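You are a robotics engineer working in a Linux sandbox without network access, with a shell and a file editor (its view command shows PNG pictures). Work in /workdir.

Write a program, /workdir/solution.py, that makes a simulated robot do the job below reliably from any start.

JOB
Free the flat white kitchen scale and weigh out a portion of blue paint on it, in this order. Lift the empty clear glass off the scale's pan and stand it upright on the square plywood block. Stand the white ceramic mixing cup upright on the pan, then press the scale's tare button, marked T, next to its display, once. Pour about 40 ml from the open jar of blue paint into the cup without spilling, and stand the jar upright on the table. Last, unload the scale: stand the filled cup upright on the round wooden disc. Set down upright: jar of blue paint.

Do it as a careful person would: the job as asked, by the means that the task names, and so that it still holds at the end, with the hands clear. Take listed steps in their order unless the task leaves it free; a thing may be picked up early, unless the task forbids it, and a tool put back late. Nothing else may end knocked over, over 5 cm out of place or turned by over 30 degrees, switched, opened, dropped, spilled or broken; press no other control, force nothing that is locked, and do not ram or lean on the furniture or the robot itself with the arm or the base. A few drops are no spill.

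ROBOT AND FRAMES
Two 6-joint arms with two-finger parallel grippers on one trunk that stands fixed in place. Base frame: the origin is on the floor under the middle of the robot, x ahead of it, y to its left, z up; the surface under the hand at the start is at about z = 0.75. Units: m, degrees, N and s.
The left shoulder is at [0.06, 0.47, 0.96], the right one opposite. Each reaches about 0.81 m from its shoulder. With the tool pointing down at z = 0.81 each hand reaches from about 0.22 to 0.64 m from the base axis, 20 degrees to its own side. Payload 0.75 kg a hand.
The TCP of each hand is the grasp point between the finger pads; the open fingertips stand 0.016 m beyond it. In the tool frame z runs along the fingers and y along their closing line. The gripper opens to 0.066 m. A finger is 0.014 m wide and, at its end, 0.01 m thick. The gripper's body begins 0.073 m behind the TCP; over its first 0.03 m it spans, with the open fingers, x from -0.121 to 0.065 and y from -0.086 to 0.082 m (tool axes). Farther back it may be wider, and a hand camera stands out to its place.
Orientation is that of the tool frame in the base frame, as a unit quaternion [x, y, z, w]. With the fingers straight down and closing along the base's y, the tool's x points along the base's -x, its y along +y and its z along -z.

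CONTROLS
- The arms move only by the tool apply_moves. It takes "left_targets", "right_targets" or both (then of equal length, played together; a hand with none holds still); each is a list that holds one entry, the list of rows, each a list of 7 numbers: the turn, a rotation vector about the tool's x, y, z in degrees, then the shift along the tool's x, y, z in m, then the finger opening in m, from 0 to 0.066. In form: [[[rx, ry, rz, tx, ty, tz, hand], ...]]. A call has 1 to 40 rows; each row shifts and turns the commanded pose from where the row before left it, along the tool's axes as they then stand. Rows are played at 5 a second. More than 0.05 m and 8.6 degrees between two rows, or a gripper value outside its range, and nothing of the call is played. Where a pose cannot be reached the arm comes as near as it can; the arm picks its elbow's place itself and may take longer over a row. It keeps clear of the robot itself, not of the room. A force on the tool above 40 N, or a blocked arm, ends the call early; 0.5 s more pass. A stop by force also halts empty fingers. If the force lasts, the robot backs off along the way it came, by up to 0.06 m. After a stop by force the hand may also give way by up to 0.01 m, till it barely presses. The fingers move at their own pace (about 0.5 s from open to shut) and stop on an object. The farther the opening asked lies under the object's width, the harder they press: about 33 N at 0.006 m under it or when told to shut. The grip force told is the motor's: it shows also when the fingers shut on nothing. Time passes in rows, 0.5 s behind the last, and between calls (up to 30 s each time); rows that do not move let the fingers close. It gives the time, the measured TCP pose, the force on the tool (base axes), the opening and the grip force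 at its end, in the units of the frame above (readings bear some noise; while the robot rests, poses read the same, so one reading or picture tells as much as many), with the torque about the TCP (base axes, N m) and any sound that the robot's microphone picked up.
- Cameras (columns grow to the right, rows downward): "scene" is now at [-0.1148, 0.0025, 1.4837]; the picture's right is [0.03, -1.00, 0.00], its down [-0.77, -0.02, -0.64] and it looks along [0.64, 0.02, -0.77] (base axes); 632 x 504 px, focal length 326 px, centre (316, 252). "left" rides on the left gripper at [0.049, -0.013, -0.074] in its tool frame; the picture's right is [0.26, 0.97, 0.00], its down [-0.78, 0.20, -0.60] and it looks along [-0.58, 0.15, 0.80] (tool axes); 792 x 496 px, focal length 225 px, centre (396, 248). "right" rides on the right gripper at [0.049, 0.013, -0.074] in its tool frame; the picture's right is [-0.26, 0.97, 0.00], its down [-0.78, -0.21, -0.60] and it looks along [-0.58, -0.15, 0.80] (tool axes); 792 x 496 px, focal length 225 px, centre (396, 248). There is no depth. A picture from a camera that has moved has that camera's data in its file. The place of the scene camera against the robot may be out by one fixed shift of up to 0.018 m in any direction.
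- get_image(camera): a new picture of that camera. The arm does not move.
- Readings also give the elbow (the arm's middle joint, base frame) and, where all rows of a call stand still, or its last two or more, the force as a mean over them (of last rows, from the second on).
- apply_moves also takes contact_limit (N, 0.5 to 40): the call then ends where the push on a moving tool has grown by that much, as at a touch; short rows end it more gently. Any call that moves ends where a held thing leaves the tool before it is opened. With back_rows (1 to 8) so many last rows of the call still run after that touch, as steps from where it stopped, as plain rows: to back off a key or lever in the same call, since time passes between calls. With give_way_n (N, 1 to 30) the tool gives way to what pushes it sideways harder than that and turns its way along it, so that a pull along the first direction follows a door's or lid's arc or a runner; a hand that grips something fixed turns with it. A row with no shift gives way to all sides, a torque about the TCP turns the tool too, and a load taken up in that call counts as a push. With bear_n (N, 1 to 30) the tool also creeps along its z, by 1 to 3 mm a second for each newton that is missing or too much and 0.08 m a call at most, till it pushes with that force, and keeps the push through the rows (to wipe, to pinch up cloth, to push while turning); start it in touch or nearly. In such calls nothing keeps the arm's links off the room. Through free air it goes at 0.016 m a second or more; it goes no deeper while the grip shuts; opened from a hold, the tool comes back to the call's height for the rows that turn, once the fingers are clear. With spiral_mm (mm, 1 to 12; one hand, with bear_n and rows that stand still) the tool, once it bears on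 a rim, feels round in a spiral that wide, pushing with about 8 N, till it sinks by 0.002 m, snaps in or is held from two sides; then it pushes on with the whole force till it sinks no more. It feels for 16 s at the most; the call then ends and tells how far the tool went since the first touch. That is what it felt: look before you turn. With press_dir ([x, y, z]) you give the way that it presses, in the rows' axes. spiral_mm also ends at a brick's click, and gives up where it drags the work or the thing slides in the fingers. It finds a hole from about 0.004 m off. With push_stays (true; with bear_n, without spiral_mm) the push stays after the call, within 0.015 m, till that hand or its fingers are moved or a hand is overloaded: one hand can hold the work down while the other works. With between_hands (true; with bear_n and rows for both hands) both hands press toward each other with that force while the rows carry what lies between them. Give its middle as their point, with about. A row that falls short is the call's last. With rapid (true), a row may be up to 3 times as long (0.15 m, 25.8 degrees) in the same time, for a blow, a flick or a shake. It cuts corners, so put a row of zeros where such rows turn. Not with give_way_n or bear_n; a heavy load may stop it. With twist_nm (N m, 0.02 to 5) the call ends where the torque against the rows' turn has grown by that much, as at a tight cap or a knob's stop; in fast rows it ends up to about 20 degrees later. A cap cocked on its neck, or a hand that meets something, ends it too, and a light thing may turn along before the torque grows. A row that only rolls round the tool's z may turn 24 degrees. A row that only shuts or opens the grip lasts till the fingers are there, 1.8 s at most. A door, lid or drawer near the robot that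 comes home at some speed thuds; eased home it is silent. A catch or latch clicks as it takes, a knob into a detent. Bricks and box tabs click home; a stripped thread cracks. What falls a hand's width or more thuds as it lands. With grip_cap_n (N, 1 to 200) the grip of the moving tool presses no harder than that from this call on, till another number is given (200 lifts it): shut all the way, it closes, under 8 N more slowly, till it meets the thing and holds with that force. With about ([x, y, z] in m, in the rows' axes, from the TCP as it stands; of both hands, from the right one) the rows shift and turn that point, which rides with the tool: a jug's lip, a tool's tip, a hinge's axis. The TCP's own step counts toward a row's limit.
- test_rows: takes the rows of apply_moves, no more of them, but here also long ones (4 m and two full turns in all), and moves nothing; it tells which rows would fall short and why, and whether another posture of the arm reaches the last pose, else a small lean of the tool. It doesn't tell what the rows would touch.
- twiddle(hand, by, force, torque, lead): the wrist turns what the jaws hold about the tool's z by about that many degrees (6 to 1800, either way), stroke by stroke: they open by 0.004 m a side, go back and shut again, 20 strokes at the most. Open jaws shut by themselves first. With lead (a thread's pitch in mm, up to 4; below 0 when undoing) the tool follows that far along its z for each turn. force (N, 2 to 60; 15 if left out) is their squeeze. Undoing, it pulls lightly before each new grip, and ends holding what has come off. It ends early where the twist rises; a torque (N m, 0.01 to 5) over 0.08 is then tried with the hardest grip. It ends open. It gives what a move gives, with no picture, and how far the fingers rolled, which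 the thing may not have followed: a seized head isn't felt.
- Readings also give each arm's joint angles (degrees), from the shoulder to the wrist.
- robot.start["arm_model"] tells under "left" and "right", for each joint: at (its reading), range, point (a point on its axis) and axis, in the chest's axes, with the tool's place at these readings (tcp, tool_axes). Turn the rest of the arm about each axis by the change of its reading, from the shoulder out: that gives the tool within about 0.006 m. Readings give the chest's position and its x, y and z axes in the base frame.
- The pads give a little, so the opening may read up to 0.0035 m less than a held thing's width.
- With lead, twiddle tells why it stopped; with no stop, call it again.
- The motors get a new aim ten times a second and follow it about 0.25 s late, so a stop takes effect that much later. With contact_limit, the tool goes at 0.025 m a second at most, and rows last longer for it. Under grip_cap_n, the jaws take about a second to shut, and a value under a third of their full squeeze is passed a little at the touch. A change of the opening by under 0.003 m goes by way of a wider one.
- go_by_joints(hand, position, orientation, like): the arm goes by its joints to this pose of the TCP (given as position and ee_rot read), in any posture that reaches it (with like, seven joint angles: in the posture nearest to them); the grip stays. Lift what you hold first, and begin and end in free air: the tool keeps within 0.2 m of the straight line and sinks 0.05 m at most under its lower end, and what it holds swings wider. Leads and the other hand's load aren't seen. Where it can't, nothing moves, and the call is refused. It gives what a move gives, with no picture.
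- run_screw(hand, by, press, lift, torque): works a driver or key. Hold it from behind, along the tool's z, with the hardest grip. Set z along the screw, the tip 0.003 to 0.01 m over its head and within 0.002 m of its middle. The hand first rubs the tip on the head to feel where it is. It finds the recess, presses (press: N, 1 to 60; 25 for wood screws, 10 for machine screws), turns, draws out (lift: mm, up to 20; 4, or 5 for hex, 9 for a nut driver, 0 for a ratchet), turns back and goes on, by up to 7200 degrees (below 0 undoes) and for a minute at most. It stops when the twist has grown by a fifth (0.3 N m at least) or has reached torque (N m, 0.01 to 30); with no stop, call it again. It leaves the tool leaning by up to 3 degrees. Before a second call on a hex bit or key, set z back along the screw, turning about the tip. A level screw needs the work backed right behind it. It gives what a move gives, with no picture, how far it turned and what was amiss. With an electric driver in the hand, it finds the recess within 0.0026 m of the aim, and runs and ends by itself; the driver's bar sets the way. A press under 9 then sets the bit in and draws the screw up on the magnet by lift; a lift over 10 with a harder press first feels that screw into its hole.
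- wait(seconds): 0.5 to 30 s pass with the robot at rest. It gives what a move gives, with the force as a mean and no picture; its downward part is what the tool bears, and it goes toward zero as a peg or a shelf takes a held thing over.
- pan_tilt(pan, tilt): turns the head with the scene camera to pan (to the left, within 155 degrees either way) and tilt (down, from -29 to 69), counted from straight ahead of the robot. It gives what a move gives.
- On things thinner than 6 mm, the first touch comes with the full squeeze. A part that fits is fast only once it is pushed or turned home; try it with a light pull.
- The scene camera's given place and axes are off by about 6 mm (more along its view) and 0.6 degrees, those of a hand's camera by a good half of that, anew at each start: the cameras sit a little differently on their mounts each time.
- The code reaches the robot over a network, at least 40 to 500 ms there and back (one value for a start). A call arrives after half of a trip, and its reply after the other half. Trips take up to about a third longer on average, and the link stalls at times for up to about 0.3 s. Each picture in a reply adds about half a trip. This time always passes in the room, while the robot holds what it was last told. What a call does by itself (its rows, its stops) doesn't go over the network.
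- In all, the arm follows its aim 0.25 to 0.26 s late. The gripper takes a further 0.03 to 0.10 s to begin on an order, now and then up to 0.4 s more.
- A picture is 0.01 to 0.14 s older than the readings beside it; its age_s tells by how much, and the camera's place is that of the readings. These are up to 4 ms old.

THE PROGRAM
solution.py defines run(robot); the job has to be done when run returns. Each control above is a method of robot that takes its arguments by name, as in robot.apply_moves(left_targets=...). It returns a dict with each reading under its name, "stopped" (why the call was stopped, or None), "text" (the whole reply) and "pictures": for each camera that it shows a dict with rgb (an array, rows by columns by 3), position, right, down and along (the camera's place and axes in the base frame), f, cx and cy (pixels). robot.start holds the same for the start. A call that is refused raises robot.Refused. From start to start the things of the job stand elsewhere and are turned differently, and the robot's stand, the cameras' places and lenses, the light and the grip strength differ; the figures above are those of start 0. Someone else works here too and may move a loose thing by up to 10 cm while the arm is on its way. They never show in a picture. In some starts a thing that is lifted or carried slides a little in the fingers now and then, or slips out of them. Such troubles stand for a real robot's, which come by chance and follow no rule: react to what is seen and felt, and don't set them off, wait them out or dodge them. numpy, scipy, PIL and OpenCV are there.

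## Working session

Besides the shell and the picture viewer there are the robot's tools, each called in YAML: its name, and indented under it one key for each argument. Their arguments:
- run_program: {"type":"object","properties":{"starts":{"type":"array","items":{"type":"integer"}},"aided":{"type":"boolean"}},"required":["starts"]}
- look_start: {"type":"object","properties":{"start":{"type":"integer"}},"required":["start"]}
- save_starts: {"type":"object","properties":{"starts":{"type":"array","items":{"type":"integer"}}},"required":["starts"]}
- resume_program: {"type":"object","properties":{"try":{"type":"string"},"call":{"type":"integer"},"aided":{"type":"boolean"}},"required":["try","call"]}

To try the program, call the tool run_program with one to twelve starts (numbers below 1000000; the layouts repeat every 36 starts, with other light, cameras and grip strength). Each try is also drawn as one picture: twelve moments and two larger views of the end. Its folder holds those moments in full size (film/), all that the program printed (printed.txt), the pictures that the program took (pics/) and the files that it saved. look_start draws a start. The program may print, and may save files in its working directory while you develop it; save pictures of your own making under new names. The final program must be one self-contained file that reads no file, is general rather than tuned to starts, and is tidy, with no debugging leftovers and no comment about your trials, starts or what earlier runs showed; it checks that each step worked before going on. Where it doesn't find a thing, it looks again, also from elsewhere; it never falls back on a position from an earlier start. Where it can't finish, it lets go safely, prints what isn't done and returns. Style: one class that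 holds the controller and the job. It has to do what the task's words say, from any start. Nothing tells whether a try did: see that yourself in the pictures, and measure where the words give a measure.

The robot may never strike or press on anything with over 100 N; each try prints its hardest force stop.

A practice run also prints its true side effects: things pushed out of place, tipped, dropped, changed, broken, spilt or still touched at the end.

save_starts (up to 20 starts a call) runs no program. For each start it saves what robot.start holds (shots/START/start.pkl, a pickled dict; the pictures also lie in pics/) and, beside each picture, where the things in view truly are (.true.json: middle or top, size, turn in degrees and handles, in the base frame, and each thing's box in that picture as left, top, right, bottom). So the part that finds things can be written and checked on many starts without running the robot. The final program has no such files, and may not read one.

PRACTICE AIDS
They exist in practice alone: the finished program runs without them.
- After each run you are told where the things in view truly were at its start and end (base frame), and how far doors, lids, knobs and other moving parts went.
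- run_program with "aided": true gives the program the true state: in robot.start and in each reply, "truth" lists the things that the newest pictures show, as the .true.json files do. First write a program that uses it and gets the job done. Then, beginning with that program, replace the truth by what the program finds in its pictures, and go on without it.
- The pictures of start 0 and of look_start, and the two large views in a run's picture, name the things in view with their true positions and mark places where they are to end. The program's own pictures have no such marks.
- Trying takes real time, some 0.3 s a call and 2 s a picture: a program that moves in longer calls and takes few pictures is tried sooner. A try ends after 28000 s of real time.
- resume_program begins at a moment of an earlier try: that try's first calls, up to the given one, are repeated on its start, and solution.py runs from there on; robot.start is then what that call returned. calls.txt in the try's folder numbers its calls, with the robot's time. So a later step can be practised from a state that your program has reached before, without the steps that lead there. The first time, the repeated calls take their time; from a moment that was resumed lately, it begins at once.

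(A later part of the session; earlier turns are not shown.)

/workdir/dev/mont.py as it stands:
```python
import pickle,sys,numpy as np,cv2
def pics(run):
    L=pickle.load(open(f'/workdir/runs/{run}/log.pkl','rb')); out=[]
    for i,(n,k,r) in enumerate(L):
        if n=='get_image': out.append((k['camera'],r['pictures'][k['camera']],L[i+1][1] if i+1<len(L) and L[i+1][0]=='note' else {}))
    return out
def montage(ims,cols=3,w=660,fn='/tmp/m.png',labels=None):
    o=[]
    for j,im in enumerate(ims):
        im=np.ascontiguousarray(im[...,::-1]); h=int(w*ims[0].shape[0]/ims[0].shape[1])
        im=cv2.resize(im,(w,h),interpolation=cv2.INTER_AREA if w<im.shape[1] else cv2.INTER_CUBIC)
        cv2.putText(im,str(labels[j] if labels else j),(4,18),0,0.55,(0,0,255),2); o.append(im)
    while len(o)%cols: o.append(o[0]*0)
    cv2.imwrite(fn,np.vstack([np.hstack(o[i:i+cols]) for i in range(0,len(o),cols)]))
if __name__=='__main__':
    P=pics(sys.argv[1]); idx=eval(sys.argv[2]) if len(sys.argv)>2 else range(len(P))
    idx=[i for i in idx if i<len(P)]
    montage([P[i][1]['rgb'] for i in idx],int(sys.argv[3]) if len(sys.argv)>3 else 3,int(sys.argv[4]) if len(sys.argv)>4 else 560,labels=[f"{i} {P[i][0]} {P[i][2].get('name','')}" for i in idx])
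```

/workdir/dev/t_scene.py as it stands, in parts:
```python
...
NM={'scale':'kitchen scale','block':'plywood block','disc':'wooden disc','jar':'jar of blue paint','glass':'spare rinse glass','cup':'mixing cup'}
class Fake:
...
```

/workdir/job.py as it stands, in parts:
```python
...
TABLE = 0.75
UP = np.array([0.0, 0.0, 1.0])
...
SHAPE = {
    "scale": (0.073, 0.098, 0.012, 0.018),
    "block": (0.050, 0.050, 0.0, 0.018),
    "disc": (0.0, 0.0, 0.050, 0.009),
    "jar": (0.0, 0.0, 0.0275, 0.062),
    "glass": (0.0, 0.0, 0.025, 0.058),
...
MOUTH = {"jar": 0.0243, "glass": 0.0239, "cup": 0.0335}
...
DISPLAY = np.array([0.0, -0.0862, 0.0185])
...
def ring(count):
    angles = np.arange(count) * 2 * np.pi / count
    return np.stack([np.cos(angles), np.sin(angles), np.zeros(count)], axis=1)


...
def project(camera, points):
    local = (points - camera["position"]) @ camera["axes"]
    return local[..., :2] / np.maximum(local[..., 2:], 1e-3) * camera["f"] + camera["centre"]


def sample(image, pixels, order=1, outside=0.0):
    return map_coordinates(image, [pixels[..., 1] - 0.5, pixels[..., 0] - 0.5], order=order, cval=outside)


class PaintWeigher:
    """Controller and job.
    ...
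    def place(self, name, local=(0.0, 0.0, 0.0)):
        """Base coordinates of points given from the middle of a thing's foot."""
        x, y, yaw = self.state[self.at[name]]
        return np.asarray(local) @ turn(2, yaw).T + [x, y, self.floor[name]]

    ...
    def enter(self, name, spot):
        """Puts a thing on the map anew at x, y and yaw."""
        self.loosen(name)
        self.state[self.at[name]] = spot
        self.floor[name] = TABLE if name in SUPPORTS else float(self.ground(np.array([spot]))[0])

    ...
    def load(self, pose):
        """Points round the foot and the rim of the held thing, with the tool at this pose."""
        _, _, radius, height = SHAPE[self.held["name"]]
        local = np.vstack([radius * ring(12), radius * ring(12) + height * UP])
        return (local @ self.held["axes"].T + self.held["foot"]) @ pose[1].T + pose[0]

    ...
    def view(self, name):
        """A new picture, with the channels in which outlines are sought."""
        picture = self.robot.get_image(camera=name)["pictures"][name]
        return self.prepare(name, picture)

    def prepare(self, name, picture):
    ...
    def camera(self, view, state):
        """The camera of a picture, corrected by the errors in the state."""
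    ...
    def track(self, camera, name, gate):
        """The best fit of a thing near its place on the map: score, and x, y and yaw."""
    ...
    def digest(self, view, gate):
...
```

View /tmp/m.png

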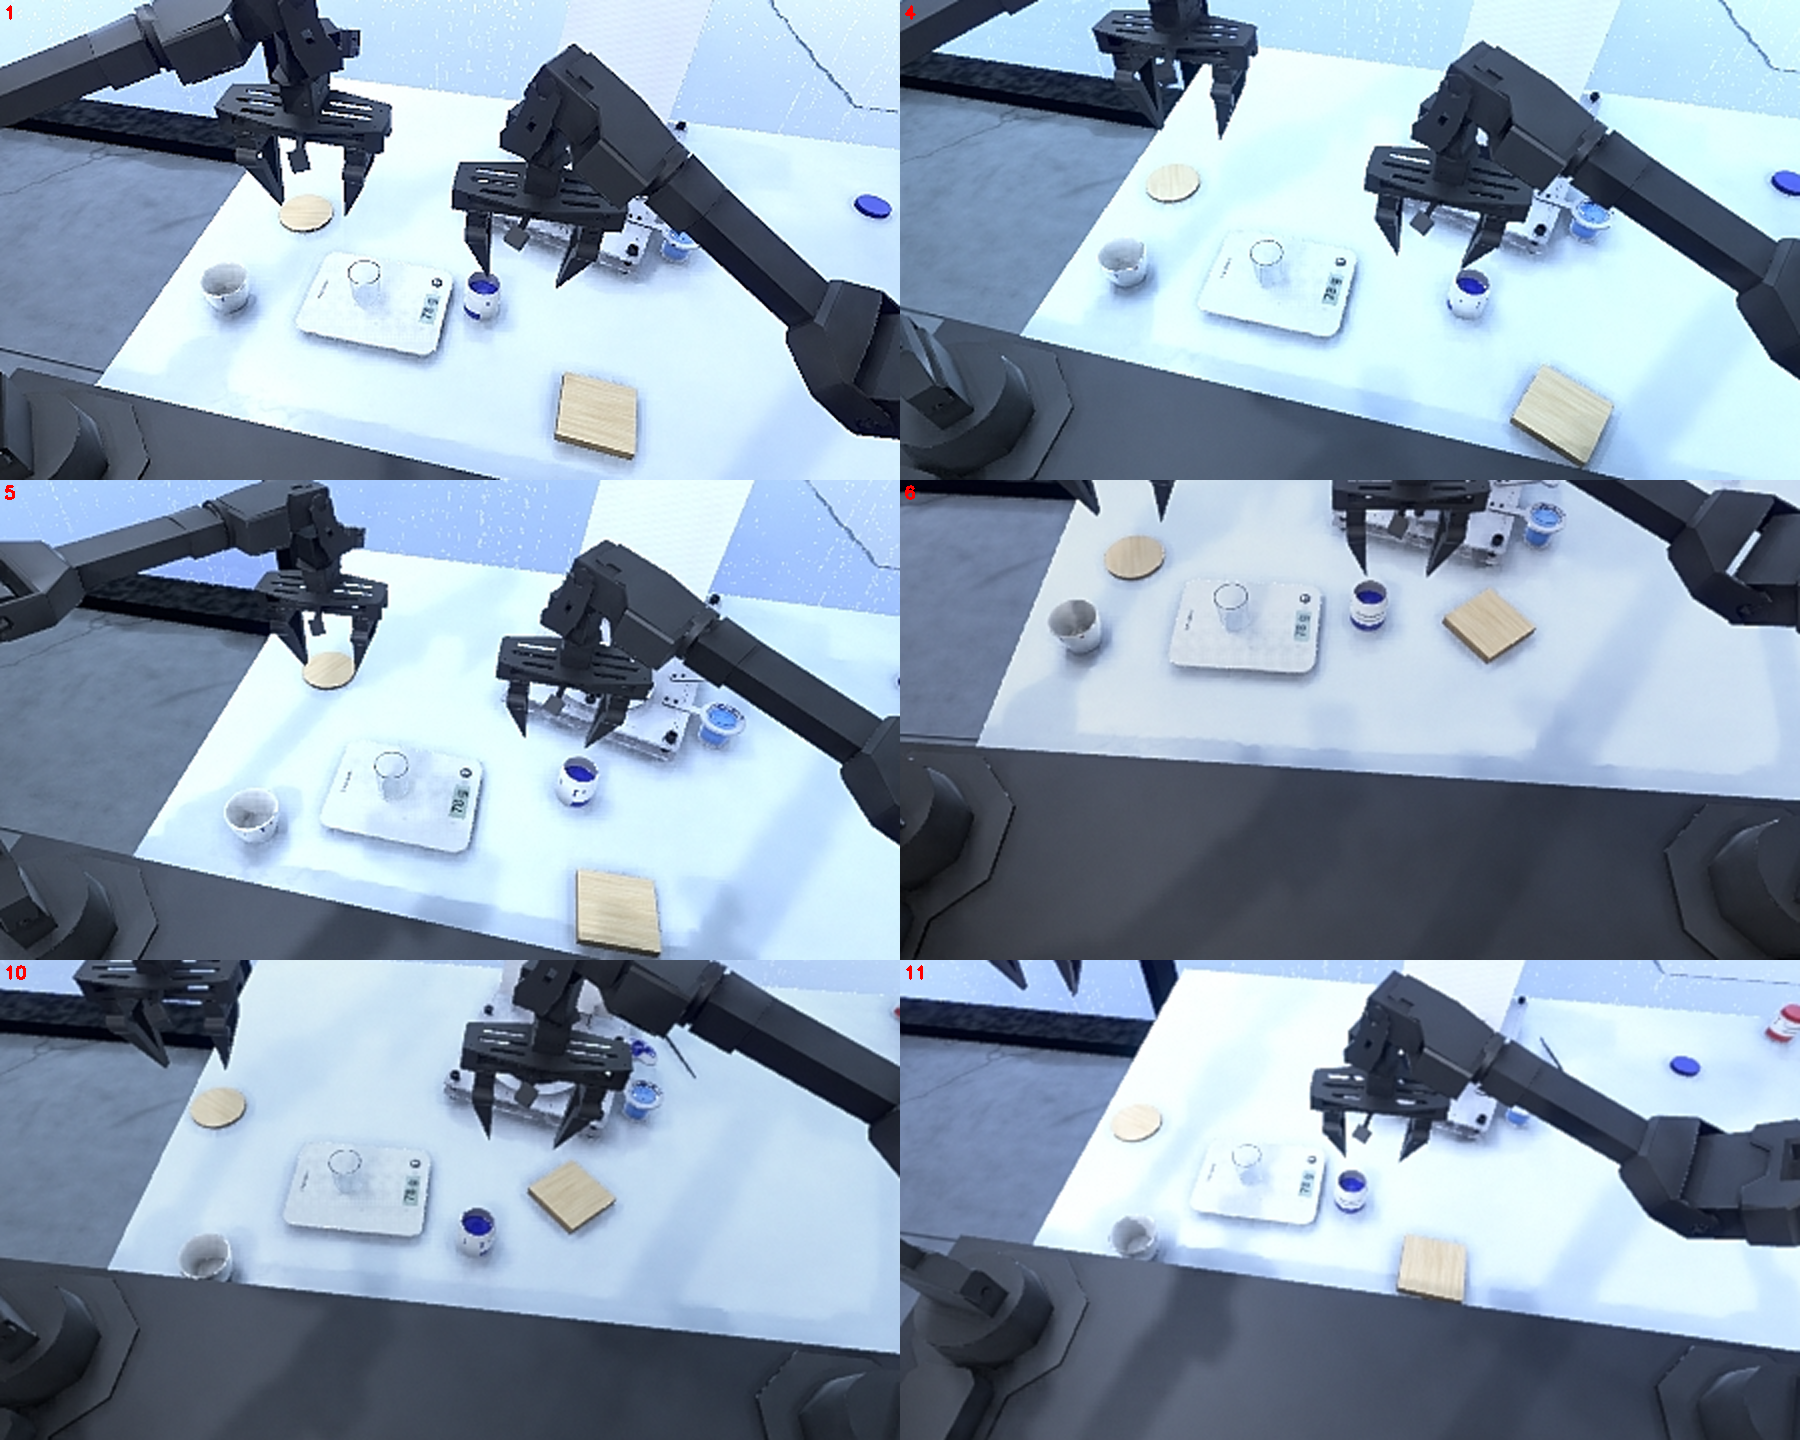

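```bash
cd /workdir; cat > dev/t_col.py <<'E'
from t_scene import *
np.set_printoptions(precision=2,suppress=True,linewidth=200)
out={}
for s in range(40):
    d=pickle.load(open(f'/workdir/shots/{s}/start.pkl','rb')); T={t['name']:t for c in('left','right','scene') for t in json.load(open(f'/workdir/shots/{s}/pics/000_{c}.true.json'))['things']}
    j=PaintWeigher(Fake(d)); v=j.view('scene')
    for n in SHAPE:
        t=T[NM[n]]; j.enter(n,[*t['centre'][:2],t['yaw'] if n in('scale','block') else 0])
    v=j.digest(v,0.03); cam=j.camera(v,j.state); rgb=cam['rgb']
    grid=np.stack(np.meshgrid(np.arange(0.25,0.7,0.02),np.arange(-0.3,0.45,0.02),[TABLE]),-1).reshape(-1,3)
    col=lambda P:np.stack([sample(rgb[...,c],project(cam,P)) for c in range(3)],-1)
    white=np.percentile(col(grid),75,axis=0)
    r={'white':white}
    for n in ('block','disc','cup','jar'):
        if n not in v['seen']: continue
        P=j.place(n)+SHAPE[n][3]*UP+MOUTH.get(n,0.045)*np.vstack([0.75*ring(8),0.35*ring(4)])
        c=col(P)/white
        if n=='jar': r['paint']=c[np.argmax(c[:,2]-c[:,1])]; r['jarwall']=c[np.argmin(c[:,2]-c[:,1])]
        else: r[n]=np.median(c,axis=0)
    for k,x in r.items(): out.setdefault(k,[]).append(x)
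    sc={n:j.track(cam,n,0.006)[0] for n in SHAPE}
    print(s,''.join(n[0] for n in SHAPE if n not in v['seen']),np.array(list(sc.values())),end=' |' if s%2==0 else '\n')
for k,x in out.items():
    x=np.array(x); print(k,len(x),'min',x.min(0),'max',x.max(0),'r/b',np.percentile(x[:,0]/x[:,2],[0,10,50,90,100]),'b/g',np.percentile(x[:,2]/x[:,1],[0,50,100]))
E
cd dev; time python3 t_col.py
```

```text
0  [0.95 1.   1.   0.96 0.79 1.  ] |1  [1.   1.   0.98 0.96 0.81 0.98]
2  [0.99 1.   1.   1.   0.63 1.  ] |3  [1.   1.   0.52 1.   0.59 1.  ]
4  [1.   1.   0.83 1.   0.76 0.86] |5  [1.   1.   1.   1.   0.8  0.87]
6  [0.99 1.   1.   1.   0.79 1.  ] |7  [1.   1.   1.   1.   0.63 1.  ]
8  [1.  1.  1.  1.  0.6 1. ] |9  [1.   1.   1.   1.   0.71 1.  ]
10  [0.99 1.   1.   1.   0.52 1.  ] |11  [1.   1.   0.67 1.   0.55 0.9 ]
12  [0.99 1.   1.   1.   0.72 0.89] |13  [1.   1.   0.84 1.   0.49 1.  ]
14  [1.   1.   1.   1.   0.8  0.87] |15  [0.99 1.   1.   1.   0.59 1.  ]
16  [0.97 1.   1.   1.   0.78 0.98] |17  [0.99 1.   1.   1.   0.82 1.  ]
18  [0.99 1.   0.73 1.   0.88 1.  ] |19  [1.   1.   0.94 1.   0.66 1.  ]
20  [1.   0.91 0.75 1.   0.74 1.  ] |21  [0.99 1.   0.97 1.   0.9  0.99]
22  [1.   1.   0.99 1.   0.71 0.95] |23  [1.   1.   1.   1.   0.83 1.  ]
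24  [1.   1.   1.   1.   0.73 1.  ] |25  [1.   1.   1.   1.   0.95 1.  ]
26  [1.   1.   1.   1.   0.75 1.  ] |27  [1.   1.   0.95 1.   0.7  1.  ]
28  [0.97 1.   1.   1.   0.72 1.  ] |29  [0.99 1.   1.   1.   0.68 1.  ]
30  [0.97 1.   1.   1.   0.79 1.  ] |31  [1.   1.   1.   1.   0.64 1.  ]
32  [1.   1.   1.   1.   0.49 1.  ] |33  [1.   1.   1.   1.   0.74 0.88]
34  [0.98 1.   1.   1.   0.57 1.  ] |35  [1.   1.   1.   1.   0.63 1.  ]
36  [1.   1.   1.   1.   0.82 1.  ] |37  [1.   1.   1.   1.   0.73 0.95]
38  [1.   0.98 0.72 0.74 0.8  0.99] |39  [1.   1.   0.71 1.   0.57 0.99]
white 40 min [187.29 201.37 224.25] max [254.46 254.83 254.9 ] r/b [0.81 0.83 0.89 0.94 1.  ] b/g [1.   1.05 1.13]
block 40 min [0.82 0.73 0.62] max [1.   0.99 0.89] r/b [1.12 1.19 1.28 1.4  1.46] b/g [0.79 0.87 0.94]
disc 40 min [0.7  0.63 0.54] max [1.07 0.96 0.9 ] r/b [1.1  1.15 1.25 1.35 1.43] b/g [0.8  0.89 0.95]
cup 40 min [0.52 0.52 0.54] max [0.76 0.77 0.83] r/b [0.82 0.86 0.94 1.   1.04] b/g [0.99 1.06 1.16]
paint 40 min [0.11 0.13 0.52] max [0.22 0.26 0.8 ] r/b [0.17 0.21 0.25 0.29 0.35] b/g [2.54 3.61 5.19]
jarwall 40 min [0.19 0.2  0.27] max [0.53 0.55 0.68] r/b [0.68 0.73 0.8  0.89 0.93] b/g [1.09 1.23 1.4 ]
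real	0m28.945s
user	0m25.142s
sys	0m2.182s
```

View /tmp/m.png

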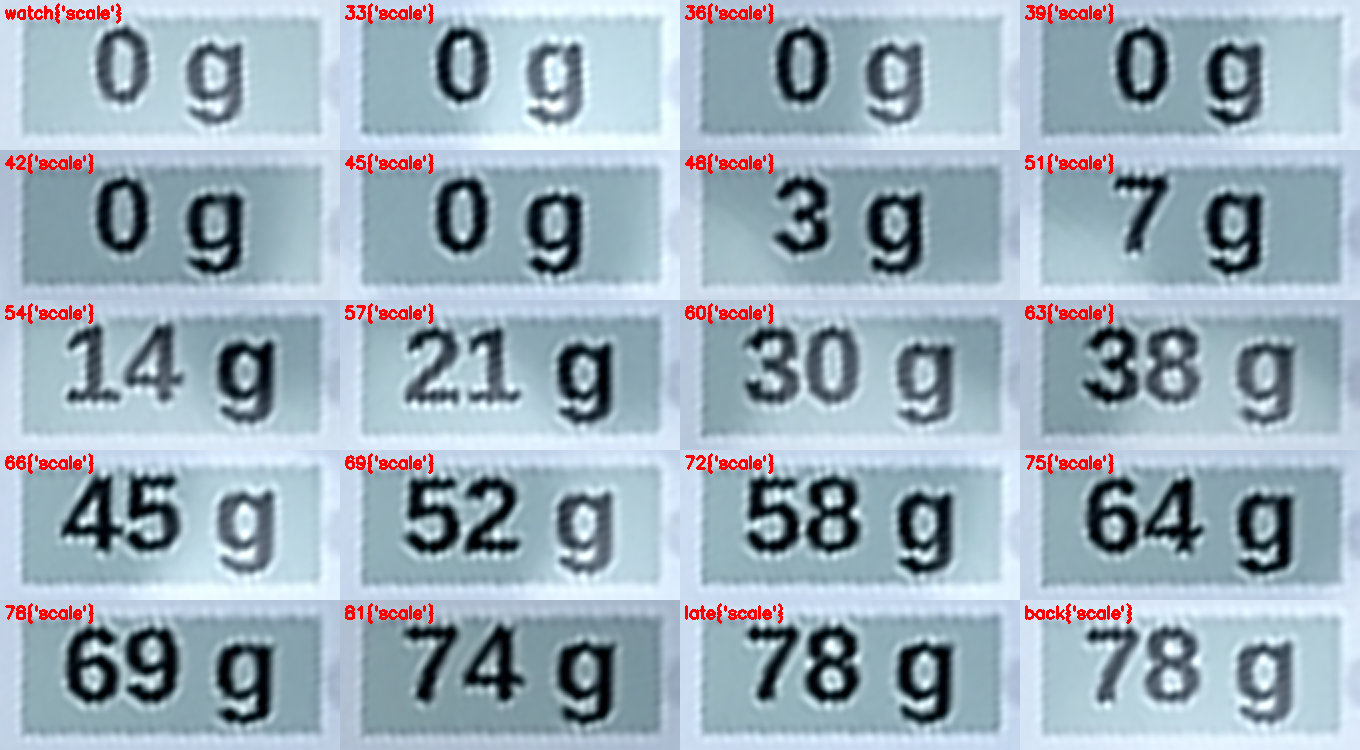

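```bash
cd /workdir; cat > dev/glyph.py <<'E'
import sys; sys.path[:0]=['/workdir','/workdir/dev']
from mont import *
from t_scene import *
from scipy.ndimage import grey_closing, maximum_filter
VAL=dict(zip('watch 33 36 39 42 45 48 51 54 57 60 63 66 69 72 75 78 81 late back'.split(),[0]*6+[3,7,14,21,30,38,45,52,58,64,69,74,78,78]))
def ink(j,v):
    X,Y=np.meshgrid(np.arange(-58,59)*0.0005,np.arange(20,-19,-1)*0.0005+0.00225-0.0005)
    g=sample(v['rgb'][...,1],project(j.camera(v,j.state),j.place('scale',DISPLAY+np.stack([X,Y,0*X],-1))))
    d=grey_closing(g,(13,13))-g
    return d/gaussian_filter(maximum_filter(d,(39,17))+10,4)
def samples():
    out=[]
    for cam,pic,note in pics('009_start21'):
        if cam!='right' or not note.get('name'): continue
        j=PaintWeigher(Fake(note['st'])); j.enter('scale',[0.4,0.15,0]); v=j.digest(j.prepare('right',pic),0.045); out.append((VAL[note['name']],ink(j,v)))
    return out
if __name__=='__main__':
    S=samples(); acc={}
    for val,im in S:
        t=str(val); x=3+3*(37-8*len(t)-13)//2
        for ch in t: acc.setdefault(ch,[]).append(im[3:36,x:x+24]); x+=24
        acc.setdefault('g',[]).append(im[3:36,x+12:x+39])
    G={}
    for ch in sorted(acc):
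        m=np.mean(acc[ch],0); m=m.reshape(11,3,-1,3).mean((1,3)); m=np.clip((m/m.max()-0.08)/0.85,0,1); G[ch]=np.round(m*9).astype(int)
        print(f'    "{ch}": "'+' '.join(''.join(map(str,r)) for r in G[ch])+'",')
    a=np.hstack([np.kron(g,np.ones((12,12))) for g in G.values()])*28; b=np.vstack([np.hstack([s[1] for s in S[i:i+5]]) for i in range(0,20,5)])*255
    b=cv2.resize(b,(a.shape[1],int(b.shape[0]*a.shape[1]/b.shape[1]))); cv2.imwrite('/tmp/m.png',np.vstack([a,b]).clip(0,255))
E
python3 dev/glyph.py
```

```text
    "0": "00234210 03788840 17844882 39700693 49600594 49600594 49600594 39600693 18833881 04878830 00245300",
    "1": "00245200 03799400 16799400 03159300 00059300 00069300 00069300 00069300 01279511 26788764 14333331",
    "2": "01455220 16999861 29954893 14300793 00003981 00038940 00488400 04972000 39952222 59977884 23333442",
    "3": "00354410 15999961 38844993 13201793 00036961 00179930 00035772 13100694 49722794 27988971 01355410",
    "4": "00003430 00027950 00168950 00466850 03733850 16502850 58414962 68768985 23335972 00003850 00001310",
    "5": "03434331 17876651 18831110 29821100 29966751 27754893 02100595 02000595 37512793 16878850 01444300",
    "6": "00243410 02787861 07852551 29610100 39745520 49965872 49710694 39600595 28831794 03777961 00245410",
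    "7": "14444451 38878994 13324882 00004850 00028720 00069500 00398100 00595000 00793000 01782000 00220000",
    "8": "01355420 16988872 29933894 29701793 16855871 05878860 28722684 59500596 49612794 16877861 01344310",
    "9": "01232210 15766750 39832771 59600683 49601794 27855894 03554794 00100682 14523871 04778730 00344200",
    "g": "000000000 000000000 002321220 047766871 189526981 398103981 497002881 397103981 288326971 047656971 013213871",[ WARN:0@8.088] global loadsave.cpp:1063 imwrite_ Unsupported depth image for selected encoder is fallbacked to CV_8U.
```

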